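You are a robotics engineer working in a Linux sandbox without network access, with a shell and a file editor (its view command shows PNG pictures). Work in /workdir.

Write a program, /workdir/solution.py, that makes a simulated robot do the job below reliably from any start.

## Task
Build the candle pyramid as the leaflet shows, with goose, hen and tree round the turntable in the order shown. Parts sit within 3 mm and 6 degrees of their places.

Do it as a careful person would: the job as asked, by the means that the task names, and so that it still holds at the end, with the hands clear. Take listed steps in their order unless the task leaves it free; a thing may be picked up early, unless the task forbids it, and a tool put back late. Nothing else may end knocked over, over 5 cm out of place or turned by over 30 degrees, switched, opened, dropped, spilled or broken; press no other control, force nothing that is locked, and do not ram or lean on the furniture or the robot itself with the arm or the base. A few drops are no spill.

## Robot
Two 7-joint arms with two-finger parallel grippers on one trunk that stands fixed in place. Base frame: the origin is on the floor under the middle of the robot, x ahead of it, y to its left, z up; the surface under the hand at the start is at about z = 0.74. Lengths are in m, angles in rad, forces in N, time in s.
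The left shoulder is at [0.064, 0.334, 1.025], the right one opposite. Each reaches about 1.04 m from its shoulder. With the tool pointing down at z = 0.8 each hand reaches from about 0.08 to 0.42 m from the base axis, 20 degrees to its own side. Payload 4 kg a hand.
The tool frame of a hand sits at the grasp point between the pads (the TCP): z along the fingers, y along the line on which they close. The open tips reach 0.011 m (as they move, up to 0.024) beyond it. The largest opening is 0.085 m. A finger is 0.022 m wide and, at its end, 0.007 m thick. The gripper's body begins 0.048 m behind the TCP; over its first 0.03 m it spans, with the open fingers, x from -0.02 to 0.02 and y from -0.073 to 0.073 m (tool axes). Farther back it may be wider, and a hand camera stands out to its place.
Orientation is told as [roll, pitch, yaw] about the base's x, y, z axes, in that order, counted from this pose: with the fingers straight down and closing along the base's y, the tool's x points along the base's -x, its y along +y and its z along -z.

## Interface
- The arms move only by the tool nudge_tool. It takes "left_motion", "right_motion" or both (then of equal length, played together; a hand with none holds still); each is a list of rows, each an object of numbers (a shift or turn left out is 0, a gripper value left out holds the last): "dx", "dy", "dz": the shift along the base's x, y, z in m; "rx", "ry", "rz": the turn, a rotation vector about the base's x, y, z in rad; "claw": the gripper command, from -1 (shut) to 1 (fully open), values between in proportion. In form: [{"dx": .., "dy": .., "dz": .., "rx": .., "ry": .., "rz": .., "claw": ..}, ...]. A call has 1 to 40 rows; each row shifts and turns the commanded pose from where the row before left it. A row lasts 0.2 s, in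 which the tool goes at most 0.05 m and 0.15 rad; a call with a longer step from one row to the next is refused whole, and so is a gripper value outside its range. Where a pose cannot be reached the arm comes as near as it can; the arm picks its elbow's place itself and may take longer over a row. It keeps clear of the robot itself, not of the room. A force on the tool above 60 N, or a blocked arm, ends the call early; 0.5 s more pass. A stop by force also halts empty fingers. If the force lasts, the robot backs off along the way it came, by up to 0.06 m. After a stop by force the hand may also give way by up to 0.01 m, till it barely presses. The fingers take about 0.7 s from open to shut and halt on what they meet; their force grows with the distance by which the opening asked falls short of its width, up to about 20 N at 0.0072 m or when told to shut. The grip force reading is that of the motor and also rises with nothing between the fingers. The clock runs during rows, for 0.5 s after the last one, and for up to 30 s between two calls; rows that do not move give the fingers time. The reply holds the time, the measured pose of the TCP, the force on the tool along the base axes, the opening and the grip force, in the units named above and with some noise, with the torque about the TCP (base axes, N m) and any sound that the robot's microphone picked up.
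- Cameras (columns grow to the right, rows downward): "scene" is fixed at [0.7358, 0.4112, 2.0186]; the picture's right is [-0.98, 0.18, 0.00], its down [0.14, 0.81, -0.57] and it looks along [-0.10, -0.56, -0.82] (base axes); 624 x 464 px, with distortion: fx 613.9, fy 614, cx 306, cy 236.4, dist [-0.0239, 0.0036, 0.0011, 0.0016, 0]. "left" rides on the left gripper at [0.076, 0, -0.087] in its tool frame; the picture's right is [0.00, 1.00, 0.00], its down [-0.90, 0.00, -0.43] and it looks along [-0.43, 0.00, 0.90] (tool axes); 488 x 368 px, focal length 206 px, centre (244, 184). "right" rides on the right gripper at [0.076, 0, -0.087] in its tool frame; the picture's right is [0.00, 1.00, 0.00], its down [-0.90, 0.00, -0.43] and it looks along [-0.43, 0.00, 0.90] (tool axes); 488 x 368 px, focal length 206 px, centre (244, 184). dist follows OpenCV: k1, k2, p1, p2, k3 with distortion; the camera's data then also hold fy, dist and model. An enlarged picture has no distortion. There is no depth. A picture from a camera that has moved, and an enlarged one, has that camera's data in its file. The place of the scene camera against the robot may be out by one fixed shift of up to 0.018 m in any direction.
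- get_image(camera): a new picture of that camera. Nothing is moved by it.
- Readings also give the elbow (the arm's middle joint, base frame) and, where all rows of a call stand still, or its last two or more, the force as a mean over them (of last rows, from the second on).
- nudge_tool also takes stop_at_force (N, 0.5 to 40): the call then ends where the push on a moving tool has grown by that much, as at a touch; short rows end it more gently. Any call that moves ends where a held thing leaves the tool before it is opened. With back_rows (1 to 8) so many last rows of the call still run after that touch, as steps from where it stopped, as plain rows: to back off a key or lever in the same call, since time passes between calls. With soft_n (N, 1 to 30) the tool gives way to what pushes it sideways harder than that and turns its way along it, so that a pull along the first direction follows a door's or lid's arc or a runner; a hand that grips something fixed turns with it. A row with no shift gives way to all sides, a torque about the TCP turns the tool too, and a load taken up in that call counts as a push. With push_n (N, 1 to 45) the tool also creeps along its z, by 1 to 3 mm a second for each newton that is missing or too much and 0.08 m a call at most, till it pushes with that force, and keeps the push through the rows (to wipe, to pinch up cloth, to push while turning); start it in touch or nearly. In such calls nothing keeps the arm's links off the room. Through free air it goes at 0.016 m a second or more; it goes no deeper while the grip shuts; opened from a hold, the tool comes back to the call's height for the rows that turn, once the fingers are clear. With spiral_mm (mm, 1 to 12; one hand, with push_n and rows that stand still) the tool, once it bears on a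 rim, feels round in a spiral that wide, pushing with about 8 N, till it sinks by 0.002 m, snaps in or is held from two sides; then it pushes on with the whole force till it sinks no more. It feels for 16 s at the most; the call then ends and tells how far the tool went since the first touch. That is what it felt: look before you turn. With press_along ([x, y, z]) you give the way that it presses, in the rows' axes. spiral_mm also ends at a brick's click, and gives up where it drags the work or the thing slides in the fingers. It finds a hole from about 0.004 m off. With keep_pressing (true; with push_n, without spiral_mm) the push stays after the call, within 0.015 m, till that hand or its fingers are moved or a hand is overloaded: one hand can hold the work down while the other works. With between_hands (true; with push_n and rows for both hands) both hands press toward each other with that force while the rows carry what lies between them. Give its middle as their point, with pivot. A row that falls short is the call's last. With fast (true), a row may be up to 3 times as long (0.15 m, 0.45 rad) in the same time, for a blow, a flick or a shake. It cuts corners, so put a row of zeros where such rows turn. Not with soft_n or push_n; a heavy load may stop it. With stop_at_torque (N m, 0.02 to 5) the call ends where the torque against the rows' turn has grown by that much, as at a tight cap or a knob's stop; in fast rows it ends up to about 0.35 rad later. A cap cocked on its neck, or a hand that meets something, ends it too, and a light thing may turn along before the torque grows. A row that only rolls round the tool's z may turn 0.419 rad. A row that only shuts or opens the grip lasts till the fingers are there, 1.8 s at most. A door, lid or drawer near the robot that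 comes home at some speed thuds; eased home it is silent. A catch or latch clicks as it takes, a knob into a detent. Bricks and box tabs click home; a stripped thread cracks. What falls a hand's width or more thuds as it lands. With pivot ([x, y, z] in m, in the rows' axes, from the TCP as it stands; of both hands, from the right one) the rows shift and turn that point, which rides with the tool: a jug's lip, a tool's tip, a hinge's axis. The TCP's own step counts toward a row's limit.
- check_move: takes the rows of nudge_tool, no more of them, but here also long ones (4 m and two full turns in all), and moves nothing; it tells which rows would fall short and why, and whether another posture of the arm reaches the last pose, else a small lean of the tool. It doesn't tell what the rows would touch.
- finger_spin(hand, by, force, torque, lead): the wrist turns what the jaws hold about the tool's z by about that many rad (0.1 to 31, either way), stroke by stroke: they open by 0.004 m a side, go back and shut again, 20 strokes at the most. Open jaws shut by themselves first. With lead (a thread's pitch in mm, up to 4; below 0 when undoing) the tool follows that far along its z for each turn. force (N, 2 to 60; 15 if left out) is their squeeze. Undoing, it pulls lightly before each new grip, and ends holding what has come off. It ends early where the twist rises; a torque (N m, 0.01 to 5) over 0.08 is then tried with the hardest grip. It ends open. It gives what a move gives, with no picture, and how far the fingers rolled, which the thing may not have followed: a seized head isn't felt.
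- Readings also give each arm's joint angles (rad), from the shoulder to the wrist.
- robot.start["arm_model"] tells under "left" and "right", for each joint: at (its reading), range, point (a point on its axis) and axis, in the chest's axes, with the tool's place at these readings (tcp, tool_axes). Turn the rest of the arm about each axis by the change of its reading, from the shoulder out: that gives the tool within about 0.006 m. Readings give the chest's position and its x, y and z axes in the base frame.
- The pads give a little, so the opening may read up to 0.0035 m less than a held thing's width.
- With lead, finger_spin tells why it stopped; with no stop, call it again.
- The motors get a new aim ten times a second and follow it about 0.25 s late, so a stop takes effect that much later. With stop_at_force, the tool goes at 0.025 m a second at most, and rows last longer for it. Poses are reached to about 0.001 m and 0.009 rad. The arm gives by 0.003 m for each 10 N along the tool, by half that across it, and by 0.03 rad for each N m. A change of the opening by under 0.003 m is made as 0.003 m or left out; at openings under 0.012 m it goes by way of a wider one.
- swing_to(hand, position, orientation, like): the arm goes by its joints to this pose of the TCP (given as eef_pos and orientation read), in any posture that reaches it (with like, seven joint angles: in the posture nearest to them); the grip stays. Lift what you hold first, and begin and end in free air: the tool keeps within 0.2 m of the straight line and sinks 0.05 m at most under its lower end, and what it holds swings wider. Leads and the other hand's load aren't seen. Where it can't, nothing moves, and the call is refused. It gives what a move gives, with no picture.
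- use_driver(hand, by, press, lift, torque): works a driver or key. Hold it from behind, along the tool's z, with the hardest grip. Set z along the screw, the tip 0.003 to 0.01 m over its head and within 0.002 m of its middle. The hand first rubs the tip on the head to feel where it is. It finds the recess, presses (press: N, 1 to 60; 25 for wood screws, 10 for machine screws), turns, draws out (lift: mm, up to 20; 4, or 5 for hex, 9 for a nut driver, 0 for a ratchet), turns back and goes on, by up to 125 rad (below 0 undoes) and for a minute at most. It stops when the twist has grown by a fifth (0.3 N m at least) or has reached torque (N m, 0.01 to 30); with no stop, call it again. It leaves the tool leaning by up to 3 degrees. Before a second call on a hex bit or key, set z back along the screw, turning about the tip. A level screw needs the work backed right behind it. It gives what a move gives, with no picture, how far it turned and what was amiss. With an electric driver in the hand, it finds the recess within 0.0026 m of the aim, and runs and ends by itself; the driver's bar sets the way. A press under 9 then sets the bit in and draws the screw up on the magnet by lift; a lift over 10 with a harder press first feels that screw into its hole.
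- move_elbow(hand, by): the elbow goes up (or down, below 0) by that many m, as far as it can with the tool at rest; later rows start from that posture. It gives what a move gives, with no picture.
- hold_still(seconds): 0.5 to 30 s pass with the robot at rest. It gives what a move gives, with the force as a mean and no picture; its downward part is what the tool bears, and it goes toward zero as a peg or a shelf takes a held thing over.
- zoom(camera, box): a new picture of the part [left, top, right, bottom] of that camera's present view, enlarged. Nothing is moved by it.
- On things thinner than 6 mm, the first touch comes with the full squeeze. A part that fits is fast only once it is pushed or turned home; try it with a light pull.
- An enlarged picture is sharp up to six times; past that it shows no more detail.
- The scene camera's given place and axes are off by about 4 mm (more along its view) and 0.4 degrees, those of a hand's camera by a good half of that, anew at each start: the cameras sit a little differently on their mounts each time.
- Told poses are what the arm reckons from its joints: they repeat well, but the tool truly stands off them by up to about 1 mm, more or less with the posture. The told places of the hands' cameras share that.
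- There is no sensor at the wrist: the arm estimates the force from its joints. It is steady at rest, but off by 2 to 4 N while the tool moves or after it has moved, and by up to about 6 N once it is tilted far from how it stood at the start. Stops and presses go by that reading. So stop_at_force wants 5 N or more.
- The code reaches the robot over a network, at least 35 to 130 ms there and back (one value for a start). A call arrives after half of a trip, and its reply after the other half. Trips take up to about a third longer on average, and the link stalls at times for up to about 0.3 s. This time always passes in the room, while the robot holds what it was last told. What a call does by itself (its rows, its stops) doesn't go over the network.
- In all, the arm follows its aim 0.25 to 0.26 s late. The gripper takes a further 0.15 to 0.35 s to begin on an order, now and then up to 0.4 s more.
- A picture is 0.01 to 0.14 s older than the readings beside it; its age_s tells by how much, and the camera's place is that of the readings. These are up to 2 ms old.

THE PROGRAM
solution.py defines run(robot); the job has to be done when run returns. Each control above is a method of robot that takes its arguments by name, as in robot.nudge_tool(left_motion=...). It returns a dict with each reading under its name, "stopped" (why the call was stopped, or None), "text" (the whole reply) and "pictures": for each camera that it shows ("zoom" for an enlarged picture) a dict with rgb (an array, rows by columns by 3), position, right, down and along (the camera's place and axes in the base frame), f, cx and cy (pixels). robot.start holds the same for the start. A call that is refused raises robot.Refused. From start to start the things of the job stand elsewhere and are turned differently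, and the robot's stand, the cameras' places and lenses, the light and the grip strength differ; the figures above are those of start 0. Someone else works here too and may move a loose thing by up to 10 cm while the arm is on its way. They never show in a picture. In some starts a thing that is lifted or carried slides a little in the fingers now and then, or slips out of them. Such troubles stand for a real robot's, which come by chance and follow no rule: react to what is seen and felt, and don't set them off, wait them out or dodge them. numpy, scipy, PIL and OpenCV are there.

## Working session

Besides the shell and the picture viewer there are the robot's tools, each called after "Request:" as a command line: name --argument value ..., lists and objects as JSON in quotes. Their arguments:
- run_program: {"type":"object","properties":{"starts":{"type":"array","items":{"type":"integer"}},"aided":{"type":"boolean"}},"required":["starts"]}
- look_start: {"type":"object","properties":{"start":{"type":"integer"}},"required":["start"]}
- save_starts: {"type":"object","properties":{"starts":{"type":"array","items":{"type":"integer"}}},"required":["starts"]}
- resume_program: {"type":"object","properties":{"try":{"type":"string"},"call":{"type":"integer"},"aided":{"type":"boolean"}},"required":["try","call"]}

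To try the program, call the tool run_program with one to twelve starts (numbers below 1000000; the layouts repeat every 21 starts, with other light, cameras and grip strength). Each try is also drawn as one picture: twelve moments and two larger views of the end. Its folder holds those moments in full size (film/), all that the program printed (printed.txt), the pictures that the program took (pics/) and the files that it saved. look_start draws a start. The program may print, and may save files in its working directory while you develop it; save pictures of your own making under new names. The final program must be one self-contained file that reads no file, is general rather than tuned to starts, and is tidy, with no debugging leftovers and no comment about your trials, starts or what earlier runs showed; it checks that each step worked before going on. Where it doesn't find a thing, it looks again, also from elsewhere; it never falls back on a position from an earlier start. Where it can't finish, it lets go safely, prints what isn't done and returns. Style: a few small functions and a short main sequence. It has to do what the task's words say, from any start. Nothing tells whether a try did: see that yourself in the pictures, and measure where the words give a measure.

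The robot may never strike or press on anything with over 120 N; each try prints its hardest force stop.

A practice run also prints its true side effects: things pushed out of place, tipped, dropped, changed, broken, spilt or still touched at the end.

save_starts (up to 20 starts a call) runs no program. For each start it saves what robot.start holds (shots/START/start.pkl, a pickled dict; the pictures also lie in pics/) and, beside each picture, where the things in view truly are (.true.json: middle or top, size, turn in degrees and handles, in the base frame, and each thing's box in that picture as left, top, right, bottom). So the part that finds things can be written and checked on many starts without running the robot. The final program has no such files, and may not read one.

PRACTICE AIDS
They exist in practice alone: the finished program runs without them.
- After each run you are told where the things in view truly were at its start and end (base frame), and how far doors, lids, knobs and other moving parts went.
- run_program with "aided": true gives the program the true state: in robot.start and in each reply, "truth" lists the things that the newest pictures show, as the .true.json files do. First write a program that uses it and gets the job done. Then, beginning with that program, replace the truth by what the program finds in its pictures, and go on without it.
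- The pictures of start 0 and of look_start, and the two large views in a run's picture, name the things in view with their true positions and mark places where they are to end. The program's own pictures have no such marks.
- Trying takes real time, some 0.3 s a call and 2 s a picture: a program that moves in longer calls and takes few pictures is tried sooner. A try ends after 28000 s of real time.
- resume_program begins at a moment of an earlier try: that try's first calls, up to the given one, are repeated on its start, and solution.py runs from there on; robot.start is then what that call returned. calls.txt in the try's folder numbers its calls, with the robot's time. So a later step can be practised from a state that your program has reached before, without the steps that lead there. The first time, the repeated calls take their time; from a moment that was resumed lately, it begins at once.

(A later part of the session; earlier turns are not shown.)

```bash
cd /workdir; cat src/k_task.py
```

```text
# ---------------------------------------------------------------- seats

FIGURES = ("goose", "hen", "tree")
STEPS = ("turntable",) + FIGURES + ("column", "yoke", "candle", "hub", "vane")
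ROTORS = {"turntable": 3, "hub": 6}     # how many times a full turn of each repeats its looks

# How far a part goes into (or over) what takes it, and how many turns about its z are as good.
FITS = {"turntable": (14, 24), "goose": (4, 1), "hen": (4, 1), "tree": (4, 24), "column": (12, 24), "yoke": (47, 3),
        "candle": (16, 24), "hub": (16, 24), "vane": (19, 1)}
VANE_SAG = pose((0.7 * MM, 0, 1.1 * MM), 3.4 * DEG * Y)     # a vane's own weight tips it within its hole's play

# Where the holders keep their parts: kind of holder, kinds of part, poses in the holder's frame.
SLOTS = {"stand": (("column", "candle"), pose(grid((-30, 30), (-55, 0, 55), [14.2]) * MM)),
         "rack": (("vane",), pose(grid([0], np.arange(-2.5, 3) * 55, [33.6]) * MM, -3.2 * DEG * X))}
SLOT_MIDDLE = 22 * MM                                       # how high over the table the holders' holes have their middle


class Seat:
    """A place for a part of some kind on another thing."""

    def __init__(self, kind, anchor, at, yaw=0):
        self.kind, self.anchor, self.local = kind, anchor, pose(np.multiply(at, MM), Z * yaw * DEG)
        self.depth, self.repeats = FITS[kind][0] * MM, FITS[kind][1]

    def poses(self):
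        return self.anchor.T @ self.local @ yawed(np.arange(self.repeats) * 2 * np.pi / self.repeats)

    def nearest(self, T, height=0.0):
        """The pose at this height over the seat that is turned most like T."""
        R = (inv(self.anchor.T @ self.local) @ T)[:3, :3]
        yaw, step = np.arctan2(R[1, 0] - R[0, 1], R[0, 0] + R[1, 1]), 2 * np.pi / self.repeats
        return self.anchor.T @ self.local @ pose(height * Z, Z * (yaw if self.repeats > 6 else step * round(yaw / step)))

    def error(self, T):
        """Shift and turn of a part at T from the seat, in the seat's axes."""
        return gap(np.eye(4), inv(self.nearest(T)) @ T)

    def rest(self, T):
        """Where a part that is put in at T comes to rest."""
        return self.nearest(T) @ (VANE_SAG if self.kind == "vane" else np.eye(4))

    def takes(self, thing, doubt=1.0):
        return within(gap(self.rest(thing.T), thing.T), 2.8 * doubt, 5 * doubt)

    def grips(self, thing):
        """Whether a part has gone in far enough to stay there."""
        error = self.error(thing.T)
        return within(error * [1, 1, 0, 1, 1, 1], 6, 20) and -0.005 < error[2] < 0.6 * min(self.depth, 0.012)


def within(step, mm, degrees):
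    return norm(step[:3]) < mm * MM and norm(step[3:]) < degrees * DEG


def all_of(rig, kind):
    return [thing for thing in rig.things if thing.kind == kind]


def free_seats(rig, kind):
    """The seats that the next part of this kind may take."""
    anchors = all_of(rig, "hub" if kind == "vane" else "turntable" if kind in FIGURES + ("hub",) else "base")
    if kind in FIGURES:
        rings = THIRDS
        for other in rig.things:
            if other.seat and other.kind in FIGURES:
                ahead = 120 * (FIGURES.index(kind) - FIGURES.index(other.kind))
                rings = [np.arctan2(*other.seat.local[1::-1, 3]) / DEG + ahead]
        places = [(polar(RING_CIRCLE, a, 22), a + 90) for a in rings]
    else:
        places = {"turntable": [(31 * Z, 0)], "yoke": [(148.5 * Z, 0)], "hub": [(148.3 * Z, 0)],
                  "column": [(polar(SOCKET_CIRCLE, a, 31.8), 0) for a in THIRDS],
                  "candle": [(polar(CUP_CIRCLE, a + 180, 32), 0) for a in THIRDS],
                  "vane": [(polar(HOLE_CIRCLE, a, 28.1), a) for a in SIXTHS]}[kind]
    taken = [thing.seat.local[:3, 3] for thing in all_of(rig, kind) if thing.seat]
    return [Seat(kind, anchor, at, yaw) for anchor in anchors for at, yaw in places
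            if (anchor.seat or anchor.kind == "base") and all(norm(at * MM - other) > MM for other in taken)]


def pyramid(rig):
    """The parts as they will stand when all is built."""
    built = types.SimpleNamespace(things=rig.things[:1])
    for kind in STEPS:
        while seats := free_seats(built, kind):
            built.things.append(Thing(kind, seats[0].poses()[0], seats[0]))
            if kind in FIGURES:
                break
    return built.things[1:]


# ---------------------------------------------------------------- measuring

LOOSE = np.repeat([3 * MM, 4 * DEG], 3)
# How far what takes a part may be from where it is believed to be: three shifts (mm) and three turns (degrees).
PLAY = {name: np.array(spread) * np.repeat([MM, DEG], 3) for name, spread in (
    ("base", (2, 2, 1, 0.2, 0.2, 1)), ("turntable", (1.5, 1.5, 1, 0.5, 0.5, 6)),
    ("shaft", (0.4, 0.4, 0.5, 0.1, 0.1, 0.1)), ("hub", (2, 2, 1, 2, 2, 6)))}


def outline(thing, grow=1.25):
    middle = thing.shape.middle
    return apply(thing.T, middle + grow * (thing.shape.corners - middle))


def locate(rig, thing, views, spread=LOOSE):
    """Fit a thing afresh, from farther off too in case it has shifted; returns whether the pictures show it."""
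    others, best, middle = [t for t in rig.things if t is not thing], None, pose(thing.shape.middle)
    for count, size in enumerate((0, 1, 2, 1, 3, 2) * 3):
        trial = Thing(thing.kind, best.T if count % 2 else thing.T)
        if size:
            shake(trial, views, others, size * spread)
        fit([trial], views, [spread], others)
        trial.score = trial.match - 0.02 * bool(count) - 6 * norm(gap(thing.T @ middle, trial.T @ middle)[:3])
        best = trial if not best or trial.score > best.score else best
        if best.match > 0.78 - 0.02 * count:
            break
    rig.note("locate", best, views, count, gap(thing.T, best.T))
    if seen := best.match > max(DOUBT, SURE - 0.1 - 0.04 * thing.failures):
        rig.place(thing, best.T)
    thing.match = best.match
    return seen


def follow_spin(rig, rotor, views, anyhow=False):
    """Find how far the turntable or the hub has spun, by the rims of its holes and what stands in them."""
    edges, span = [rotor.shape.rims[:, :6]], 180 / (1 if anyhow else ROTORS[rotor.kind])
    angles = np.arange(-span, span, 1.0) * DEG
    for rider in [t for t in rig.riders(rotor) if t.kind not in ROTORS]:
        T, sharp = inv(rotor.T) @ rider.T, rider.shape.edges[rider.shape.edges[:, 12] > 0][::8]
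        edges.append(np.c_[apply(T, sharp[:, :3]), sharp[:, 3:6] @ T[:3, :3].T])
    votes = np.zeros(len(angles))
    for view in views:
        seen = Thing(rotor.kind, rotor.T)
        fit([seen], [view], [PLAY[rotor.kind] * [1, 1, 1, 1, 1, 0.001]], [t for t in rig.things if t is not rotor])
        votes += edge_votes(view, seen.T @ yawed(angles), np.vstack(edges), 1.6)
    if votes.max() > 1.15 * votes[abs(angles) < 3.5 * DEG].max():
        rig.note("spun", rotor, angles[votes.argmax()] / DEG, votes.max() / votes[abs(angles) < 3.5 * DEG].max())
        rig.place(rotor, rotor.T @ yawed(angles[votes.argmax()]))


def measure(rig, thing, seat):
    """Fit a part and its anchor in the same pictures; returns the part's error from its seat."""
    anchor, points = seat.anchor, np.vstack([outline(thing), seat.nearest(thing.T)[:3, 3] + 0.05 * BALL])
    views = rig.pictures(thing, points, rig.arms)
    if anchor.kind == "turntable":
        rig.place(anchor, anchor.seat.nearest(anchor.T))
    if anchor.kind in ROTORS and thing.kind not in ROTORS:
        follow_spin(rig, anchor, views)
        locate(rig, anchor, views, PLAY[anchor.kind])
    if not locate(rig, thing, views):
        raise Trouble(f"the {thing.kind} is not seen where it should be")
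    trials = [Thing(t.kind, t.T) for t in (thing, anchor)]
    others = [t for t in rig.things if t not in (thing, anchor)]
    fit(trials, views, [LOOSE, PLAY["shaft" if thing.kind == "hub" else anchor.kind]], others, 2.5 * MM)
    rig.note("measure", *trials, views, gap(anchor.T, trials[1].T))
    if trials[1].mismatch > 1 - DOUBT:
        raise Trouble(f"the {anchor.kind} is not seen where it should be")
    for t, trial in zip((thing, anchor), trials):
        rig.place(t, trial.T)
    rig.note("error", thing, seat.error(thing.T))
    return seat.error(thing.T)


def near_seat(thing, seat):
    """Points and normals on a part and its anchor round the joint between them."""
    joint = seat.nearest(thing.T, seat.depth / 2)[:3, 3]
    rows = []
    for t in (thing, seat.anchor):
        skin = np.c_[apply(t.T, t.shape.skin[:, :3]), t.shape.skin[:, 3:6] @ t.T[:3, :3].T]
        skin = skin[norm(skin[:, :3] - joint) < max(0.035, 0.6 * thing.shape.radius)]
        rows.append(skin[::len(skin) // 60 + 1])
    return np.hsplit(np.vstack(rows), 2)


def watch(rig, worker, postures, seat):
    """Bring the other arm's camera to where it will see a part over its seat, from another side than the worker's."""
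    arm, tool = rig.other(worker), worker.forward(postures[:1])[0][0]
    part = Thing(worker.held.kind, pose(seat.depth * seat.anchor.T[:3, 2]) @ tool @ worker.grip)
    points, normals = near_seat(part, seat)
    middle, things = points.mean(0), [part] + [t for t in rig.things if t is not worker.held]
    sight, body = unit((tool @ HAND_CAMERA)[:3, 3] - middle), body_of([worker], postures[0])
    taken = np.vstack([worker.cloud(q) for q in postures])

    def cost(eye):
        way = unit(eye - middle)
        seen = in_sight(eye, points[normals @ way > 0.1], things, body).mean()
        return 4 * (1 - seen) + 3 * (way @ sight) ** 2 + 3 * norm(eye - middle) + way[2] ** 2

    ways = bearing(*grid(range(0, 360, 20), (22, 38, 55)).T)
    eyes = [(distance, way) for distance in (0.27, 0.36, 0.48, 0.65, 0.85) for way in ways]
    tools = np.array([viewpoints(middle, *eye) for eye in eyes])
    costs = arm.postures(tools.reshape(-1, 4, 4))[1].min(1).reshape(len(eyes), -1)
    costs = np.array([cost(middle + distance * way) if np.isfinite(c).any() else np.inf
                      for (distance, way), c in zip(eyes, costs)])
    costs += 0.6 * min(3, rig.setbacks) * CHANCE.random(len(costs))
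    camera = arm.T @ HAND_CAMERA
    x, y, z = apply(inv(camera), middle[None])[0]
    framed = abs(x) < 0.8 * z and -0.65 * z < y < 0.15 * z
    if not framed or cost(camera[:3, 3]) > costs.min() + 1.2 or rig.in_the_way(arm, taken):
        rig.travel(arm, tools.reshape(-1, 4, 4), np.repeat(costs, tools.shape[1]), taken)


# ---------------------------------------------------------------- handling the parts

def lift_of(thing):
    """How a part is first moved: out of a socket along its axis, else straight up."""
    return 0.035 * (thing.T[:3, 2] if thing.T[2, 2] > np.cos(6 * DEG) else Z)


def in_place(rig, thing, arms):
    """Look at a thing before it is gripped; False if it has shifted so far that the grasp needs planning anew."""
    before = thing.T
    if not locate(rig, thing, rig.pictures(thing, outline(thing, 1.5), arms)):
        if not rig.holder():
            rig.forget(thing)
        raise Trouble(f"the {thing.kind} is not where it was")
    return within(gap(before, thing.T), 4, 6)


def close_on(rig, arm, thing, width, tool):
    """From a stand-off, move in to a grasp (given in the part's frame) and shut the fingers on the right width."""
    goal = thing.T @ tool
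    stopped = (rig.slide(arm, *backed(goal, (0.8, 0.45)))
               or rig.slide(arm, goal, pace=0.005, stop_at_force=10) or rig.slide(arm, opening=0))
    rig.note("closed", stopped, arm.opening, width)
    arm.width = width
    if stopped or not -min(3.5 * MM, 0.6 * width) < arm.opening - width < 2.5 * MM:
        let_go(rig, arm)
        raise Trouble(f"the {arm.side} hand did not get its hold on the {thing.kind}")
    arm.held, arm.grip = thing, inv(arm.T) @ thing.T


def let_go(rig, arm):
    arm.held = None
    rig.slide(arm, opening=max(arm.width + GRIP_PLAY, arm.opening + 4 * MM))
    rig.slide(arm, *backed(arm.aim, [0.3]), pace=0.01)
    rig.slide(arm, *backed(arm.aim, [0.7]))


def release(rig, arm, seat):
    """Leave a part in its seat, and count it as placed unless the pictures show otherwise."""
    thing = arm.held
    let_go(rig, arm)
    thing.seat, thing.T = seat, seat.rest(thing.T)
    measure(rig, thing, seat)
    if not seat.takes(thing):
        thing.seat, thing.failures = None, thing.failures + 1


def stayed(rig, arm, holder, carried):
    """Whether the pictures show a holder where it stood, rather than carried along with the part drawn from it."""
    views = rig.pictures(arm.held, arm.held.T[:3, 3] - 0.03 * Z + 0.07 * BALL, [arm])
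    trials = [Thing(holder.kind, T) for T in (holder.T, carried @ holder.T)]
    for trial in trials:
        fit([trial], views, [LOOSE], [t for t in rig.things if t is not holder])
    rig.note("stayed", *trials, views)
    return trials[0].match >= trials[1].match


def lift(rig, arm):
    """Raise a part that was just gripped; one in a holder is first set upright, so that it does not bind in its hole."""
    thing, start = arm.held, arm.aim
    holder = next((t for t in rig.things if t.kind in SLOTS
                   and norm((t.T @ SLOTS[t.kind][1] - thing.T)[:, :3, 3]).min() < 5 * MM), None)
    way = [pose(lift_of(thing)) @ start]
    if holder:
        pivot = thing.T[:3, 3] + (holder.T[2, 3] + SLOT_MIDDLE - thing.T[2, 3]) * thing.T[:3, 2]
        way = pose(pivot + np.outer((0, 0.035), Z), np.cross(thing.T[:3, 2], Z)) @ pose(-pivot) @ start
    if rig.slide(arm, *way, pace=0.005, stop_at_force=20) or holder and not stayed(rig, arm, holder, arm.aim @ inv(start)):
        rig.slide(arm, start, pace=0.005, stop_at_force=8)
        let_go(rig, arm)
        raise Trouble(f"the {thing.kind} would not come free")


def pick(rig, arm, thing, width, tool, postures):
    """Take a part up. One that sits well in a seat is left; a vane stuck in the hub would lift it, and is pressed home."""
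    tool, rig.part = inv(thing.T) @ tool, thing
    rig.slide(arm, opening=width + GRIP_PLAY)
    rig.go(arm, postures[1], postures[::2])
    if not in_place(rig, thing, [arm]):
        return
    if seat := next((seat for seat in free_seats(rig, thing.kind) if seat.grips(thing)), None):
        measure(rig, thing, seat)
        if seat.takes(thing):
            thing.seat = seat
            return
    close_on(rig, arm, thing, width, tool)
    if seat and thing.kind == "vane":
        rig.slide(arm, seat.nearest(thing.T) @ inv(arm.grip), pace=0.002, stop_at_force=10)
        release(rig, arm, seat)
    else:
        lift(rig, arm)


def hand_over(rig, giver, width, tool):
    taker, thing = rig.other(giver), giver.held
    giving, taking = rig.meeting(giver, tool, width)
    rig.slide(taker, opening=width + GRIP_PLAY)
    rig.go(giver, giving)
    rig.go(taker, taking[1], meeting=True)
    if in_place(rig, thing, rig.arms):
        close_on(rig, taker, thing, width, tool)
        let_go(rig, giver)


def insert(rig, arm, seat):
    """Line a held part up by the pictures and lower it home; if it catches, try a little to either side."""
    thing, height = arm.held, seat.depth
    over = lambda z: seat.nearest(thing.T, z) @ inv(arm.grip)
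    unseen = unit((rig.other(arm).T @ HAND_CAMERA - thing.T)[:3, 3] * [1, 1, 0])
    for aside in pose(np.outer((0, 0, 1.5, -1.5), unseen * MM)):
        for _ in range(3):
            rig.slide(arm, over(height + 3 * MM), pace=0.005, stop_at_force=8)
            measure(rig, thing, seat)
            rig.note("aim", seat.error(arm.aim @ arm.grip))
            if within(seat.error(arm.aim @ arm.grip) * [1, 1, 0, 1, 1, 1], 0.6, 1.5):
                break
        way = [aside @ over(height + 1.5 * MM), aside @ over(height - 3 * MM), over(-0.5 * MM)]
        rig.slide(arm, *way, pace=0.002, stop_at_force=6)
        rig.note("down", bool(getattr(rig.robot, "last", {}).get("stopped")), seat.error(thing.T))
        if (height := min(measure(rig, thing, seat)[2], seat.depth)) < 2.2 * MM:
            return
    raise Trouble(f"the {thing.kind} would not go in")


def put(rig, arm, seat, tool, postures):
    """Bring a held part to its seat, unless it proves to sit so far askew in the hand that a new plan is needed."""
    thing = arm.held
    watch(rig, arm, postures, seat)
    rig.go(arm, postures[2])
    watch(rig, arm, postures, seat)
    measure(rig, thing, seat)
    try:
        if within(gap(tool, seat.nearest(thing.T) @ inv(arm.grip)), 4, 6):
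            insert(rig, arm, seat)
    finally:
        if arm.held and seat.grips(thing):
            release(rig, arm, seat)
        elif arm.held and (rise := seat.depth + HOVER - seat.error(thing.T)[2]) > 0.01:
            rig.slide(arm, pose(rise * seat.anchor.T[:3, 2]) @ arm.aim, pace=0.01)


def spin(rig, rotor, angle):
    """Take the turntable or the hub by its middle and turn it, by this angle or as much of it as an arm can."""
    tools, widths, costs, turns = grasps_of(rotor.kind)
    tools, riders = rotor.T @ turns @ tools[:, None], rig.riders(rotor)
    near = rig.clouds([t for t in rig.things if t in riders + [rotor] or norm(gap(rotor.T, t.T)[:2]) > 0.1])
    for part in np.unique(np.minimum(abs(angle), np.array([25, 45, 65, 100]) * DEG))[::-1]:
        arc = about(rotor.T, np.linspace(0, np.sign(angle) * part, int(part / (12 * DEG)) + 2))
        space = Space(rig.table.height, rig.clouds([rotor]) + [apply(inv(T), c) for T in arc[1:] for c in near])
        options = []
        for arm in [arm for arm in rig.arms if not arm.held]:
            ends = arm.postures((arc[-1] @ tools).reshape(-1, 4, 4))[1].min(1).reshape(tools.shape[:2])
            access = Access(arm, space, tools, widths, 0.003 * Z, ends + costs[:, None])
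            while (k := access.cheapest()) is not None:
                m, tool, postures = access.best(k)
                if (way := arm.sweep(postures[0], np.vstack([arc @ tool, backed(arc[-1] @ tool, [1])]))) is not None:
                    options.append((access.cost[k, m], arm, widths[k], inv(rotor.T) @ tool, postures[1], way))
                    break
                access.cost[k, m] = np.inf
        if options:
            return turn_rotor(rig, rotor, arc, *min(options, key=lambda option: option[0])[1:])
    raise Trouble(f"no way was found to spin the {rotor.kind}")


def turn_rotor(rig, rotor, arc, arm, width, tool, start, way):
    rig.slide(arm, opening=width + GRIP_PLAY)
    rig.go(arm, start, way)
    close_on(rig, arm, rotor, width, tool)
    before, held, arm.held = rotor.T, arm.aim, None
    rig.slide(arm, *(arc[1:] @ held), pace=0.012)
    rig.place(rotor, before @ yawed(gap(held, arm.aim)[5]))
    let_go(rig, arm)
    views = rig.pictures(rotor, rotor.T[:3, 3] + 0.12 * BALL, [arm])
    follow_spin(rig, rotor, views)
    rig.note("spin", rotor, views, gap(before, rotor.T))


def set_down(rig, arm):
    """Lay what an arm holds on a free patch of the table, the way up in which it rests if the arm can."""
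    thing, coming = arm.held, [apply(t.T, t.shape.skin[:, :3]) for t in pyramid(rig)]
    space = Space(rig.table.height, rig.clouds([thing]) + coming)
    cells = rig.table.cells(arm.shoulder, 0.9, 0.04, [0.02])
    room = np.minimum(space.tree.query(cells)[0], rig.table.margin(cells) - 0.04)
    cells = cells[np.argsort(-np.minimum(room, 0.03 + thing.shape.radius) + 0.01 * norm(cells - arm.shoulder))[:40]]
    ups = unit(np.vstack([RESTS[thing.kind], -arm.grip[2, :3], thing.T[2, :3]]))
    rests = pose(turn=unit(np.cross(ups, Z)) * np.arccos(ups[:, 2:])) @ pose(-thing.shape.middle)
    rests[:, 2, 3] -= apply(rests, thing.shape.hull)[..., 2].min(1) + 0.017
    tools = (pose(cells)[:, None, None] @ yawed(np.arange(0, 360, 30) * DEG)[:, None] @ rests) @ inv(arm.grip)
    costs = np.broadcast_to(2.0 * (np.arange(len(ups)) >= len(ups) - 2), tools.shape[:3]).ravel()
    access = Access(arm, space, tools.reshape(1, -1, 4, 4), [arm.width], 0.04 * Z, costs)
    if access.cheapest() is None:
        raise Trouble(f"no place was found to lay the {thing.kind} down")
    _, tool, postures = access.best(0)
    rig.go(arm, postures[2], postures[:2])
    rig.slide(arm, pose(-3 * MM * Z) @ tool, pace=0.005, stop_at_force=6)
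    thing.failures, thing.cramped = thing.failures + 1, False
    let_go(rig, arm)


# ---------------------------------------------------------------- planning a part's way

def handicap(rig, thing):
    """What it counts against taking a part now that it has failed before or that others lie on it."""
    others = Space(-1, [np.zeros((1, 3))] + rig.clouds([t for t in rig.things if t is thing or t.kind not in FITS or t.seat]))
    lifted = apply(pose(np.outer((0.2, 0.5, 1), lift_of(thing))) @ thing.T, thing.shape.skin[:, :3])
    return 0.7 * thing.failures + 6 * (others.clearance(lifted, limit=0.003).min() < 1.5 * MM)


def fetch(rig, parts, clouds=None):
    """The action that picks one of these parts up in any way at all (among other things than now, if given), or None."""
    (tools, widths, costs, turns), options = grasps_of(parts[0].kind, True), []
    for part, arm in itertools.product(parts, rig.arms):
        noise = 0.5 * min(3, max(rig.setbacks, part.failures)) * CHANCE.random(len(costs))
        access = Access(arm, Space(rig.table.height, clouds or rig.clouds([part])), part.T @ turns @ tools[:, None], widths,
                        lift_of(part), (costs + noise)[:, None] + handicap(rig, part))
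        if (k := access.cheapest()) is not None:
            options.append((access.cost[k].min(), functools.partial(pick, rig, arm, part, widths[k], *access.best(k)[1:])))
    rig.note("plan", parts[0].kind, min([100 + o[0] for o in options], default=999), "any", None, widths[:1], 0)
    return min(options, key=lambda option: option[0], default=(0, None))[1]


def hemmed_in(rig, part):
    """Whether no hand will get at a loose part once the pyramid has grown as far as its step."""
    if part.cramped is None:
        early = STEPS[:STEPS.index(part.kind) + (part.kind == "vane")]
        things = [t for t in rig.things if t.kind not in early and t.kind != part.kind]
        things += [t for t in pyramid(rig) if t.kind in early]
        grown = [apply(t.T, t.shape.skin[:, :3] + 3 * MM * bool(t.seat) * t.shape.skin[:, 3:6]) for t in things]
        part.cramped = bool(early) and not fetch(rig, [part], grown)
    return part.cramped


def plan(rig, kind):
    """The next action on the cheapest way of bringing a part of this kind to a free seat, or None."""
    holder, seats = rig.holder(), free_seats(rig, kind)
    parts = [holder.held] if holder else [thing for thing in all_of(rig, kind) if not thing.seat]
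    if not seats or not parts:
        return None
    tools, widths, costs, turns = grasps_of(kind)
    failures = min(3, max(rig.setbacks, *(part.failures for part in parts)))
    costs = costs + 0.5 * failures * CHANCE.random(len(costs))
    rooms = np.full(len(tools), GRIP_ROOM)
    if holder:
        tools, widths = np.vstack([tools, [inv(holder.grip)]]), np.r_[widths, holder.width]
        costs, rooms = np.r_[costs, 0], np.r_[rooms, GRIP_ROOM / 2]
    anchor, places = seats[0].anchor, np.vstack([seat.poses() for seat in seats])
    carried = [part for part in parts if holder or norm(gap(anchor.T, part.T)[:2]) < 0.12]
    spins = np.r_[0, np.arange(-180, 180, 20) + 10 * CHANCE.random() + 5] * DEG
    spins = spins[:len(spins) if anchor.kind in ROTORS and kind != "hub" else 1]

    @functools.cache
    def space(*without, angle=0.0):
        turning = [anchor] + rig.riders(anchor)
        turned = [apply(about(anchor.T, angle) @ t.T, t.shape.skin[:, :3]) for t in turning]
        return Space(rig.table.height, rig.clouds(list(without) + turning) + turned)

    @functools.cache
    def first(arm):
        if holder:
            return Holding(len(tools))
        return Choice([Access(arm, space(part), part.T @ turns @ tools[:, None], widths, lift_of(part), handicap(rig, part))
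                       for part in parts])

    @functools.cache
    def last(arm, count):
        return Choice([Access(arm, space(*carried, angle=a), about(anchor.T, a) @ places @ tools[:, None], widths,
                              anchor.T[:3, 2] * (seats[0].depth + HOVER), bool(a) * (SPIN_COST + 0.25 * abs(a)), rooms)
                       for a in spins[:count]])

    exchange, best = functools.cache(lambda: Exchange(tools, widths, turns)), (np.inf,)
    for count in sorted({1, len(spins)}):
        for passes, arm in itertools.product(range(3 if failures else 2), [holder] if holder else rig.arms):
            end, extra = rig.other(arm) if passes % 2 else arm, passes * PASS_COST
            if best[0] > extra + (count > 1) * (np.inf if holder and np.isfinite(best[0]) else SPIN_COST):
                cost, chain = cheapest_chain(first(arm), last(end, count), costs, exchange() if passes else None, passes)
                best = min(best, (cost + extra, arm, last(end, count), chain), key=lambda b: b[0])
    if np.isinf(best[0]):
        return functools.partial(set_down, rig, holder) if holder else fetch(rig, parts)
    cost, arm, ending, chain = best
    turn, index, *goal = ending.best(chain[-1])
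    rig.note("plan", kind, cost, arm.side, chain, widths[chain], spins[turn] / DEG)
    if turn:
        return functools.partial(spin, rig, anchor, spins[turn])
    if not holder:
        n, _, *start = first(arm).best(chain[0])
        return functools.partial(pick, rig, arm, parts[n], widths[chain[0]], *start)
    if len(chain) > 1:
        taker = exchange().takers[chain[1], exchange().cost[chain[0], chain[1]].argmin()]
        return functools.partial(hand_over, rig, arm, widths[chain[1]], taker)
    return functools.partial(put, rig, arm, seats[index // seats[0].repeats], *goal)
```

```bash
cd /workdir; cat src/g_arm.py src/h_path.py src/i_grasp.py
```

```text
# ---------------------------------------------------------------- the robot's body

TOOL_DOWN = np.diag([-1.0, 1.0, -1.0])
FULL_OPENING = 0.085
POST_RADIUS = 0.06
HAND_CAMERA = pose((0.076, 0, -0.087), axes=np.array([[0, -0.903, -0.4297], [1, 0, 0], [0, -0.4297, 0.903]]))
BALL = unit(np.random.default_rng(1).normal(size=(300, 3)))


def finger_tip(opening):
    """How far the finger tips reach beyond the TCP."""
    return np.sqrt(0.05715 ** 2 - (opening / 2 - 0.0049) ** 2) - 0.032


def link(start, end, radius, half_width):
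    ends = np.vstack([polar(radius, np.arange(0, 360, 45))[:, :2] + at for at in (start, end)])
    return [Solid([(x, y, z) for x in (-half_width, half_width) for y, z in ends], OTHER, 4)]


@functools.cache
def hand_shape(opening_mm):
    half, tip = opening_mm / 2, finger_tip(opening_mm * MM) / MM
    solids = block((-20, 20), (-19, 19), (-80, -48), OTHER, spacing=4)
    solids += block((-30, 30), (-42, 42), (-105, -74), OTHER, 8, spacing=6)
    solids += block((-57, -36), (-19, 19), (-117, -80), OTHER, spacing=6)
    for side in (np.array([1, 1]), np.array([-1, 1])):
        inner, outer = np.array([half + 7.8, tip - 44.6]), np.array([half + 25.7, tip - 51])
        elbow = np.array([54.5 + 7.6 * half / 42.5, -63 - 24 * half / 42.5])
        solids += block((-11, 11), sorted(side[0] * np.array([half, half + 7])), (tip - 37.5, tip), OTHER)
        solids += link(side * (half + 7, tip - 24), side * outer, 6, 13.5) + link(side * inner, side * outer, 6, 13.5)
        solids += link(side * (12.7, -76.6), side * inner, 6, 19.5) + link(side * outer, side * elbow, 6, 13.5)
        solids += link(side * (30.6, -83), side * elbow, 6, 10)
    return Shape(solids)


@functools.cache
def hand_points(opening_mm):
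    """Places and radii of small balls on the hand's skin, close together at the finger tips."""
    shape = hand_shape(opening_mm)
    points = np.vstack([shape.corners, shape.skin[:, :3]])
    size = np.select([points[:, 2] > 0.002, points[:, 2] > -0.04], [0.003, 0.005], 0.009)
    keep = np.unique(np.c_[np.round(points / size[:, None]), size], axis=0, return_index=True)[1]
    return points[keep], 0.7 * (size[keep] - 0.003)


def whole_mm(opening):
    return 2 * round(opening / (2 * MM))


WRIST_BALLS = np.array([[0, 0, -0.115, 0.043], [0, 0, -0.145, 0.046], [0, 0, -0.175, 0.046], [0, 0, -0.21, 0.046],
                        [0.08, 0, -0.1, 0.034], [0.05, 0, -0.115, 0.025],
                        [0.056, 0.024, -0.166, 0.027], [0.056, -0.024, -0.166, 0.027]])


class Arm:
    """One arm: its kinematics, its latest readings and what it holds."""

    def __init__(self, start, side):
        model, chest = start["arm_model"][side], np.array(start["chest position"])
        self.side, self.limits = side, np.array(model["range"])
        self.points, self.axes = np.array(model["point"]) + chest, unit(model["axis"])
        self.home = pose(model["tcp"] + chest, axes=Rotation.from_matrix(np.transpose(model["tool_axes"])).as_matrix())
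        for j, angle in enumerate(model["at"]):
            back = pose(self.points[j], -angle * self.axes[j]) @ pose(-self.points[j])
            self.points[j:], self.axes[j:] = apply(back, self.points[j:]), self.axes[j:] @ back[:3, :3].T
            self.home = back @ self.home
        self.shoulder = np.r_[self.points[0, :2], self.points[1, 2]]
        self.lengths = np.diff(np.r_[self.points[[1, 3, 5], 2], self.home[2, 3]])
        self.camera = Camera(side, 3 * MM, 0.3 * DEG)
        self.held, self.grip, self.width = None, np.eye(4), 0.0
        self.read(start)
        self.aim = self.T

    def read(self, reply):
        get = lambda name: np.array(reply[f"{self.side}_{name}"])
        self.T = pose(get("eef_pos"), axes=Rotation.from_euler("xyz", get("orientation")).as_matrix() @ TOOL_DOWN)
        self.q, self.opening = get("joint angles"), float(get("gripper_width"))
        if self.held:
            self.held.T = self.T @ self.grip

    def forward(self, q):
        """Tool poses, and the joints' places and axes, for a stack of postures."""
        R, shift, places, axes = np.eye(3), np.zeros((len(q), 3)), [], []
        for point, axis, angle in zip(self.points, self.axes, q.T[:, :, None, None]):
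            places.append(R @ point + shift)
            K = np.cross(np.eye(3), axis)
            R = R @ (np.eye(3) + np.sin(angle) * K + (1 - np.cos(angle)) * K @ K)
            axes.append(R @ axis)
            shift = places[-1] - R @ point
        return pose(shift, axes=R) @ self.home, np.stack(places, 1), np.stack(axes, 1)

    def follow(self, q, T):
        """The postures next to q that put the tool at T, and whether they do within the joints' ranges."""
        q = np.broadcast_to(q, np.broadcast_shapes(q.shape, T.shape[:-2] + (7,))).reshape(-1, 7)
        for _ in range(7):
            tool, places, axes = self.forward(q)
            error = gap(tool, T)
            J = np.concatenate([np.cross(axes, tool[:, None, :3, 3] - places), axes], 2)
            step = (J @ np.linalg.solve(J.transpose(0, 2, 1) @ J + 1e-5 * np.eye(6), error[..., None]))[..., 0]
            q = q + step / np.maximum(1, norm(step) / 0.4)[:, None]
        return q, (norm(error) < 5e-4) & (self.slack(q) > 0.06)

    def sweep(self, q, tools):
        """The postures that lead from q through these tool poses, or None."""
        way = [q]
        for T in tools:
            (q,), (ok,) = self.follow(q, T[None])
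            if not ok or q[3] < 0.25 or abs(q - way[-1]).max() > 0.7:
                return None
            way.append(q)
        return way

    def slack(self, q):
        return np.minimum(q - self.limits[:, 0], self.limits[:, 1] - q).min(-1)

    def postures(self, T):
        """Rough postures for a stack of tool poses, with what each costs (infinite: out of reach)."""
        upper, lower, hand = self.lengths
        reach = T[:, None, :3, 3] - hand * T[:, None, :3, 2] - self.shoulder
        bend = (norm(reach) ** 2 - upper ** 2 - lower ** 2) / (2 * upper * lower)
        elbow = np.arccos(np.clip(bend, -1, 1))
        lift = np.arctan2(lower * np.sin(elbow), upper + lower * bend)[..., None]
        swivel, out = np.linspace(-1.2, 1.2, 7), unit(reach)
        aside = unit(np.cross(Z, out))
        up = np.cos(swivel)[:, None] * np.cross(out, aside) + np.sin(swivel)[:, None] * aside
        z, y = np.cos(lift) * out + np.sin(lift) * up, np.cross(up, out)
        arm = np.stack([np.cross(y, z), y, z], -1)
        fore = arm @ pose(turn=elbow[..., None] * Y)[..., :3, :3]
        wrist = np.swapaxes(fore, -1, -2) @ T[:, None, :3, :3] @ self.home[:3, :3].T
        elbow = np.broadcast_to(elbow[..., None], z.shape[:2] + (1,))
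        q = np.hstack([np.concatenate([zyz(arm, 1), elbow, zyz(wrist, k)], -1) for k in (1, -1)])
        q *= np.sign(self.axes.sum(1))
        cost = (0.25 * np.tile(swivel, 2) ** 2 + 6 * np.maximum(0.4 - self.slack(q), 0)
                + 2 * np.maximum(0.35 - abs(q[..., 5]), 0) + 1.5 * np.maximum(0.6 - q[..., 3], 0))
        return q, np.where((self.slack(q) > 0.12) & (q[..., 3] > 0.25), cost, np.inf)

    def balls(self, q):
        """Middles and radii of balls that enclose the links and the wrist, for a stack of postures."""
        tool, places, _ = self.forward(q)
        runs = [(1, 3, 8), (3, 5, 7), (5, 6, 3)]
        middles = [places[:, a, None] + np.linspace(0.2 * (a == 1), 1, n, endpoint=False)[:, None]
                   * (places[:, b] - places[:, a])[:, None] for a, b, n in runs]
        radii = np.r_[np.repeat([0.065, 0.058, 0.055], [8, 7, 3]), WRIST_BALLS[:, 3]]
        return np.concatenate(middles + [apply(tool, WRIST_BALLS[:, :3])], 1), radii, tool

    def mount_room(self, middles, radii):
        """The least room between each set of balls and the posts that the arms stand on."""
        offsets = np.concatenate([middles[:, 11:] - self.shoulder, middles - self.shoulder * [1, -1, 1]], 1)
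        return (norm(np.maximum(offsets, [-9, -9, 0])) - np.r_[radii[11:], radii] - POST_RADIUS).min(1)

    def hand(self, opening=None):
        return hand_shape(whole_mm(self.opening if opening is None else opening))

    def cloud(self, q=None):
        """Points on the skin of the arm and its load."""
        middles, radii, tool = self.balls((self.q if q is None else q)[None])
        balls = middles[0][:, None] + radii[:, None, None] * BALL
        load = [apply(tool[0] @ self.grip, self.held.shape.skin[:, :3])] if self.held else []
        return np.vstack([balls.reshape(-1, 3), apply(tool[0], self.hand().skin[:, :3])] + load)


def body_of(arms, q=None):
    """The hands' shapes, and balls for the rest of the arms, as they stand now (or would in posture q)."""
    middles, radii, tools = zip(*[arm.balls((arm.q if q is None else q)[None]) for arm in arms])
    return [(arm.hand(), T[0]) for arm, T in zip(arms, tools)], np.hstack(middles)[0], 0.92 * np.hstack(radii)


def zyz(R, way):
    return np.stack([np.arctan2(way * R[..., 1, 2], way * R[..., 0, 2]), way * np.arccos(np.clip(R[..., 2, 2], -1, 1)),
                     np.arctan2(way * R[..., 2, 1], -way * R[..., 2, 0])], -1)


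# ---------------------------------------------------------------- free space and paths

LEVERS = np.array([0.8, 0.8, 0.5, 0.6, 0.3, 0.33, 0.1])     # about how far a joint's turn of 1 rad takes the hand


class Space:
    """What an arm has to keep clear of: the table's top and a cloud of points."""

    def __init__(self, table, clouds):
        self.table, self.tree = table, cKDTree(np.vstack(clouds), balanced_tree=False)

    def clearance(self, points, radii=0.0, limit=0.03):
        """The least room round each set of points (or balls), counted up to limit."""
        far = self.tree.query(points, distance_upper_bound=limit + np.max(radii))[0]
        return np.minimum((np.minimum(far, points[..., 2] - self.table) - radii).min(-1), limit)

    def between_fingers(self, tool, width, margin):
        """Whether anything lies in the space that the fingers sweep as they shut to this width."""
        half = np.array([0.011, (width + GRIP_PLAY) / 2 + 0.007, 0.02])
        middle = tool @ pose((finger_tip(width) - half[2]) * Z)
        near = self.tree.data[self.tree.query_ball_point(middle[:3, 3], norm(half + 2 * MM))]
        return (abs(apply(inv(middle), near)) < half + margin).all(1).any()


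class Body:
    """An arm with a given opening and load, thinned out for checking paths."""

    def __init__(self, arm, space, opening=None, load=None, table=None):
        self.arm, self.space, self.table = arm, space, table
        points = arm.hand(opening).skin[:, :3]
        if load is not None:
            points = np.vstack([points, load])
        self.points = points[np.unique(np.round(points / 0.012), axis=0, return_index=True)[1]]

    def gap(self, q, limit=0.03):
        """The least room between the arm and the space's contents in each posture, counted up to limit."""
        middles, radii, tool = self.arm.balls(q)
        return np.minimum(self.space.clearance(middles, radii, limit),
                          self.space.clearance(apply(tool, self.points), 4 * MM, limit))

    def room(self, q):
        return np.minimum(self.gap(q), self.arm.mount_room(*self.arm.balls(q)[:2]))

    def waypoints(self, ends):
        """Postures drawn back from either end, the same with the other end's wrist, and blends of them."""
        steps = [[0, 0, 0.04], [0, 0, 0.1], [0, 0, 0.18], [-0.05, 0, 0.04], [-0.1, 0, 0.1], [-0.15, 0, 0.2]]
        nodes = []
        for q, far, T in zip(ends, ends[::-1], self.arm.forward(ends)[0]):
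            out = unit((T[:3, 3] - self.arm.shoulder) * [1, 1, 0])
            tools = np.vstack([pose(np.array(steps) @ [out, np.cross(Z, out), Z]) @ T, T @ pose(np.outer((-0.04, -0.1), Z))])
            drawn, ok = self.arm.follow(q, tools)
            drawn = np.vstack([drawn[ok], q - np.outer((0.2, 0.45, 0.8), np.eye(7)[1])])
            nodes += [drawn, np.where(np.arange(7) < 4, drawn, far)]
        nodes = np.vstack(nodes)
        a, b = CHANCE.choice(nodes, (2, 50))
        blends = a + CHANCE.random((50, 1)) * (b - a) + CHANCE.normal(size=a.shape) * CHANCE.uniform(0, 0.4, (50, 1))
        return np.vstack([nodes, blends])

    def path(self, start, goal):
        """Postures that lead from start to goal by straight swings, or None; loads stay over the table if they can."""
        return self.table and self.route(start, goal, self.table) or self.route(start, goal, Table())

    def route(self, start, goal, table):
        ends, inside = np.array([start, goal]), lambda q: table.margin(self.arm.forward(q)[0][:, :3, 3])
        margins, brink = self.room(ends) - 2 * MM, min(0.11, *inside(ends)) - 0.01

        def free(q):
            need = np.minimum((margins + 0.04 * abs(q[:, None] - ends) @ LEVERS).min(1), TRAVEL_ROOM)
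            return ((self.room(q) >= need) & (inside(q) > brink)
                    & (self.arm.slack(q) > min(0.1, *self.arm.slack(ends)) - 0.01))

        def passable(a, b):
            q = np.linspace(a, b, int(abs(b - a) @ LEVERS / 0.025) + 5)
            return all(free(q[k::4]).all() for k in (1, 3, 2, 0))

        if passable(start, goal):
            return [goal]
        nodes, known = ends, {(0, 1): False}
        for _ in range(3):
            fresh = self.waypoints(ends)[0 if nodes is ends else -50:]
            nodes = np.vstack([nodes, fresh[free(fresh)]])
            cost = abs(nodes[:, None] - nodes).max(2) + 0.2 * norm(nodes[:, None] - nodes) + 0.5
            for _ in range(120):
                for (a, b), ok in known.items():
                    cost[a, b] = cost[b, a] = cost[a, b] if ok else np.inf
                total, before = dijkstra(cost, indices=0, return_predecessors=True)
                if np.isinf(total[1]):
                    break
                stops = [1]
                while stops[0]:
                    stops.insert(0, before[stops[0]])
                for edge in zip(stops, stops[1:]):
                    if not known.setdefault(edge, known.get(edge) or passable(*nodes[list(edge)])):
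                        break
                else:
                    return list(nodes[stops[1:]])
        return None


# ---------------------------------------------------------------- ways to hold the parts

def holds(point, width, tilts, cost=0.0, bites=(10,), across=Y, up=Z):
    """Grasps at a point of a part: they close along across and come from up, tilted about across.

    The bite is how far the finger tips reach past the point. Rows are tool pose, width and cost.
    """
    rows = []
    for tilt, side, bite in itertools.product(tilts, (1, -1), bites):
        y, z = side * unit(across), -pose(turn=unit(across) * tilt * DEG)[:3, :3] @ unit(up)
        tool = pose(np.multiply(point, MM) - z * (finger_tip(width * MM) - bite * MM),
                    axes=np.array([np.cross(y, z), y, z]).T)
        rows.append((tool, width * MM, cost + 0.06 * max(0, 7 - bite)))
    return rows


def nips(point, width, tilts, cost=0.0, depth=8, across=Y, up=Z):
    """Like holds, for a flat piece with this point on its top: the pads' lowest corner goes so deep down its sides."""
    rows, up = [], unit(up)
    pad = grid(np.linspace(-11, 11, 23) * MM, [0], finger_tip(width * MM) - np.arange(30) * MM)
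    for tool, *rest in holds(point, width, tilts, cost, (7,), across, up):
        offsets = apply(tool, pad) - np.multiply(point, MM)
        top = (offsets @ up).min() + depth * MM
        patch = offsets[offsets @ up < top].mean(0)
        rows.append((pose((patch @ up - top) * up - patch) @ tool, *rest))
    return rows


def rolled(degrees):
    """Closing line and way in of a grasp that is rolled about the part's x."""
    R = pose(turn=X * degrees * DEG)[:3, :3]
    return dict(across=R @ Y, up=R @ Z)


def tilts(low, high):
    return range(low, high + 1, 15)


def bird_holds():
    rows = holds((0, 0, 3), 22, tilts(90, 180), 1.5, (4,), X, Z) + holds((0, 0, 3), 22, tilts(-180, -90), 1.5, (4,), X, Z)
    for roll in (0, 12, -12, 22, -22, 32, -32, 45, -45, 65, -65, 90, -90):
        girth = np.hypot(16.8 * np.cos(roll * DEG), 17.8 * np.sin(roll * DEG))
        for x in (-1, -7):
            rows += holds((x, 0, 21), girth, tilts(-60, 60), 0.008 * abs(roll) - 0.03 * x, (6,), **rolled(roll))
    return rows


def vane_holds():
    rows = nips((14, 0, 0), 10.2, tilts(-45, 0), 1, up=-Z)
    rows += nips((14, 0, 10.5), 10.2, tilts(-60, 60), 0, 7.8) + nips((19, 0, 10.5), 10.2, tilts(-60, 60), 0.1, 7)
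    for roll, x in itertools.product((90, -90), (17.5, 20)):
        rows += nips((x, -5.1 * np.sign(roll), 5.25), 10.5, tilts(-60, 60), 0.6, **rolled(roll))
    for point, up in (((0, -4.6, -13.5), (0, -0.9, 0.44)), ((0, -3.9, -13.5), -Y), ((0, 3.9, -13.5), Y)):
        rows += nips(point, 7.8, tilts(-60, 60), 0.8, 6.5, X, up)
    rows += holds((0, 0, -14), 7.8, tilts(90, 270), 1, (6,))
    for x, cost in ((55, 1.4), (88, 1.8)):
        rows += holds((x, 0, 5), 2.5, range(0, 360, 20), cost, (8,), **rolled(BLADE_ROLL + 90))
    return rows


def awkward_vane_holds():
    """Shallow, far-out and cornerwise grasps, good enough to fetch a vane from where no other will do."""
    rows = []
    for roll, askew in itertools.product(range(0, 360, 90), (0, 32, 45, 58)):
        way, width = rolled(roll + askew), 8.35 * (np.cos(askew * DEG) + np.sin(askew * DEG)) + 2
        for x, depth in ((17, width / 2 + 3.5), (12, width / 2 + 3.5)) if askew else ((1, 7), (7, 5.5), (14, 5), (21, 5.5)):
            rows += nips(way["up"] * width / 2 + (x, 0, 5.25), width, tilts(-60, 60), 2 + bool(askew), depth, **way)
    for angle, side, z in itertools.product(range(0, 360, 15), (-7, 7), (-10, -14)):
        aside = pose(turn=X * angle * DEG)[:3, 1]
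        rows += holds(z * Z + side * aside, 7.8, [angle], 2.5, (3.5,), X)
    return rows


def yoke_holds():
    rows = []
    for y, cost in ((34, 0), (44, 0.2)):
        rows += nips((0, y, 12), 18, tilts(-75, 75), cost, 9, X) + nips((0, y, 0), 18, tilts(-75, 75), cost, 9, X, -Z)
    for across in polar(1, range(-75, 76, 15)):
        rows += nips((0, SOCKET_CIRCLE, 12), 29.8, tilts(-60, 60), 1, 9, across)
    return rows


def grasp_rows(kind):
    """A kind's grasps, and how many times a turn about its z repeats them."""
    if kind == "turntable":
        return sum((holds((0, 0, z), 8, tilts(0, 135), c) for z, c in ((70, 0), (105, 0.1), (148, 0.3))), []), 24
    if kind == "column":
        return (holds((0, 0, 64), 15.4, tilts(45, 135)) + holds((0, 0, 114.7), 19, tilts(0, 120), 0.3)
                + holds((0, 0, 14.5), 19, tilts(60, 180), 1)), 24
    if kind == "candle":
        return sum((holds((0, 0, z), 14, tilts(0, 180), c) for z, c in ((14, 0.5), (42, 0), (61, 0.1))), []), 24
    if kind == "yoke":
        return yoke_holds(), 3
    if kind == "hub":
        knob = holds((0, 0, 42), 15.8, tilts(0, 105), 0, (6, 11)) + nips((0, 0, 47.5), 15.8, tilts(0, 75), 1, 6.3)
        return knob + holds((0, 0, 17), 62, tilts(0, 180), 0.6, (7,)), 24
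    if kind == "tree":
        crown = [holds((0, 0, 37), 26.8, tilts(0, 105), 0.008 * abs(r), (7,), **rolled(r)) for r in (0, 25, -25)]
        return sum(crown, []) + holds((0, 0, 3), 22, tilts(90, 180), 1.5, (4,)), 24
    if kind == "vane":
        return vane_holds(), 1
    return bird_holds(), 1


@functools.cache
def grasps_of(kind, awkward=False):
    """Tool poses in the part's frame, widths and costs of the grasps that suit it, and their symmetry."""
    rows, repeats = grasp_rows(kind)
    rows += awkward_vane_holds() if awkward and kind == "vane" else []
    skin = SHAPES[kind].skin[:, :3]
    space = Space(-1, [skin])

    def suits(tool, width, _):
        local, tip = apply(inv(tool), skin), finger_tip(width)
        between = (abs(local - (tip - 0.019) * Z) < [0.011, width / 2 + GRIP_PLAY, 0.019]).all(1)
        points, radii = hand_points(whole_mm(width + GRIP_PLAY))
        return (between.any() and abs(local[between, 1]).max() < width / 2 + 0.7 * MM
                and space.clearance(apply(backed(tool), points), radii).min() > GRIP_ROOM)

    tools, widths, costs = map(np.array, zip(*[row for row in rows if suits(*row)]))
    return tools, widths, costs, yawed(np.arange(repeats) * 2 * np.pi / repeats)


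def backed(tool, shares=(0, 0.15, 0.35, 0.65, 1)):
    return tool @ pose(np.outer(shares, -STAND_OFF * Z))


class Access:
    """What it costs an arm to get at tool poses (a row of them for each grasp) and to lift from there.

    The costs start out hopeful; settle checks the best pose of one row in full.
    """

    def __init__(self, arm, space, tools, widths, lift, costs=0.0, rooms=GRIP_ROOM):
        self.arm, self.space, self.tools, self.widths, self.lift = arm, space, tools, widths, lift
        self.cost, self.posture, self.rooms = np.full(tools.shape[:2], np.inf), {}, np.broadcast_to(rooms, len(tools))
        free = norm(tools[..., :3, 3] - arm.lengths[2] * tools[..., :3, 2] - arm.shoulder) < arm.lengths[:2].sum()
        free[free] = space.clearance(apply(tools[free], WRIST_BALLS[:, :3]), WRIST_BALLS[:, 3], 0.004) > 0.003
        for k in np.nonzero(free.any(1))[0]:
            points, radii = (v[::23] for v in hand_points(whole_mm(widths[k] + GRIP_PLAY)))
            free[k, free[k]] = space.clearance(apply(tools[k, free[k]], points), radii, 0.003) > self.rooms[k]
        if free.any():
            self.cost[free] = self.postures(tools[free])[1].min(1)
        self.cost += costs

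    def postures(self, tools):
        q, cost = self.arm.postures(tools)
        return q, cost + 0.12 * abs(q - self.arm.q).max(-1)

    def settle(self, k):
        """Check the best pose of row k; returns whether that had been done before."""
        m = self.cost[k].argmin()
        if (k, m) in self.posture:
            return True
        tool, (points, radii) = self.tools[k, m], hand_points(whole_mm(self.widths[k] + GRIP_PLAY))
        way = np.vstack([backed(tool), pose(np.outer((0.15, 0.4, 0.7, 1), self.lift)) @ tool])
        caught = self.space.between_fingers(tool, self.widths[k], 0.7 * self.rooms[k])
        room = 0 if caught else self.space.clearance(apply(way, points), radii, 0.01).min()
        (q,), (cost,) = self.postures(tool[None])
        for j in np.argsort(cost)[:3] if room > self.rooms[k] else ():
            postures, ok = self.arm.follow(q[j], way[[0, 4, 8]])
            balls = self.arm.balls(postures)[:2]
            if (np.isfinite(cost[j]) and ok.all() and self.space.clearance(*balls).min() > 0.006
                    and self.arm.mount_room(*balls).min() > TRAVEL_ROOM):
                self.cost[k, m] += cost[j] - cost.min() + 60 * (0.01 - room) + np.maximum(0.3 - postures[:, 3], 0).sum()
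                self.posture[k, m] = postures
                return False
        self.cost[k, m] = np.inf
        return False

    def cheapest(self):
        """The row with the cheapest pose that holds up when checked in full, or None."""
        while np.isfinite(self.cost).any():
            if self.settle(k := self.cost.min(1).argmin()):
                return k
        return None

    def best(self, k):
        """Index, tool pose and postures (at the part, backed off, lifted) of row k's best pose."""
        m = self.cost[k].argmin()
        return m, self.tools[k, m], self.posture[k, m]


class Choice:
    """The cheapest of several Accesses, grasp by grasp."""

    def __init__(self, options):
        self.options, self.cost = options, np.stack([option.cost.min(1) for option in options], 1)

    def settle(self, k):
        option = self.options[n := self.cost[k].argmin()]
        done, self.cost[k, n] = option.settle(k), option.cost[k].min()
        return done

    def best(self, k):
        return (n := self.cost[k].argmin()), *self.options[n].best(k)


class Holding:
    """Stands in for an Access where the part is in the hand already, by the last of the grasps."""

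    def __init__(self, count):
        self.cost = np.where(np.arange(count) == count - 1, 0, np.inf)[:, None]

    def settle(self, _):
        return True


class Exchange:
    """What it costs to pass a part from each grasp to each other one, checked in full as it is asked for."""

    def __init__(self, tools, widths, turns):
        self.tools, self.widths, self.turns, self.checked = tools, widths, turns, {}
        self.takers = turns @ tools[:, None]
        balls = np.vstack([WRIST_BALLS[[0, 2, 4]], [[0, 0, -0.07, 0.03], [0, 0, -0.02, 0.02], [0, 0, 0.012, 0.011]]])
        places = apply(self.takers, balls[:, :3])
        self.cost = np.empty((len(tools),) + self.takers.shape[:2])
        for k, tool in enumerate(tools):
            room = (norm(places[:, :, None] - apply(tool, balls[:, :3])[:, None]) - balls[:, 3] - balls[:, 3:]).min((2, 3))
            facing = self.takers[..., :3, 2] @ tool[:3, 2]
            self.cost[k] = np.where((room > 0) & (facing < 0.4), 0.4 * (1 + facing) + 25 * np.maximum(0.03 - room, 0), np.inf)

    def settle(self, k, j):
        m = self.cost[k, j].argmin()
        if (k, j, m) in self.checked:
            return True
        (giver, _), (taker, radii) = (hand_points(whole_mm(self.widths[i] + GRIP_PLAY)) for i in (k, j))
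        wrist = (WRIST_BALLS[:, None, :3] + WRIST_BALLS[:, 3, None, None] * BALL[:100]).reshape(-1, 3)
        space = Space(-1, [apply(backed(self.tools[k], (0, 0.4, 1)), np.vstack([giver, wrist])).reshape(-1, 3)])
        way = backed(self.takers[j, m], (0, 0.4, 1))
        room = min(space.clearance(apply(way, taker), radii).min(),
                   space.clearance(apply(way, WRIST_BALLS[:, :3]), WRIST_BALLS[:, 3]).min())
        self.cost[k, j, m] += 30 * (0.03 - room) if room > HANDS_ROOM else np.inf
        self.checked[k, j, m] = True
        return False


def cheapest_chain(first, last, costs, exchange, passes):
    """The grasps, one after the other, that take a part from first to last with so many passes; and their cost."""
    for _ in range(2500):
        totals, steps = [first.cost.min(1) + costs], exchange.cost.min(2) + costs if passes else None
        for _ in range(passes):
            totals.append((totals[-1][:, None] + steps).min(0))
        end = totals[-1] + last.cost.min(1)
        chain = [end.argmin()]
        if np.isinf(end[chain[0]]):
            break
        for total in totals[-2::-1]:
            chain.insert(0, (total + steps[:, chain[0]]).argmin())
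        if first.settle(chain[0]) and last.settle(chain[-1]) and all(map(exchange.settle, chain, chain[1:]) if passes else ()):
            return end.min(), chain
    return np.inf, None
```

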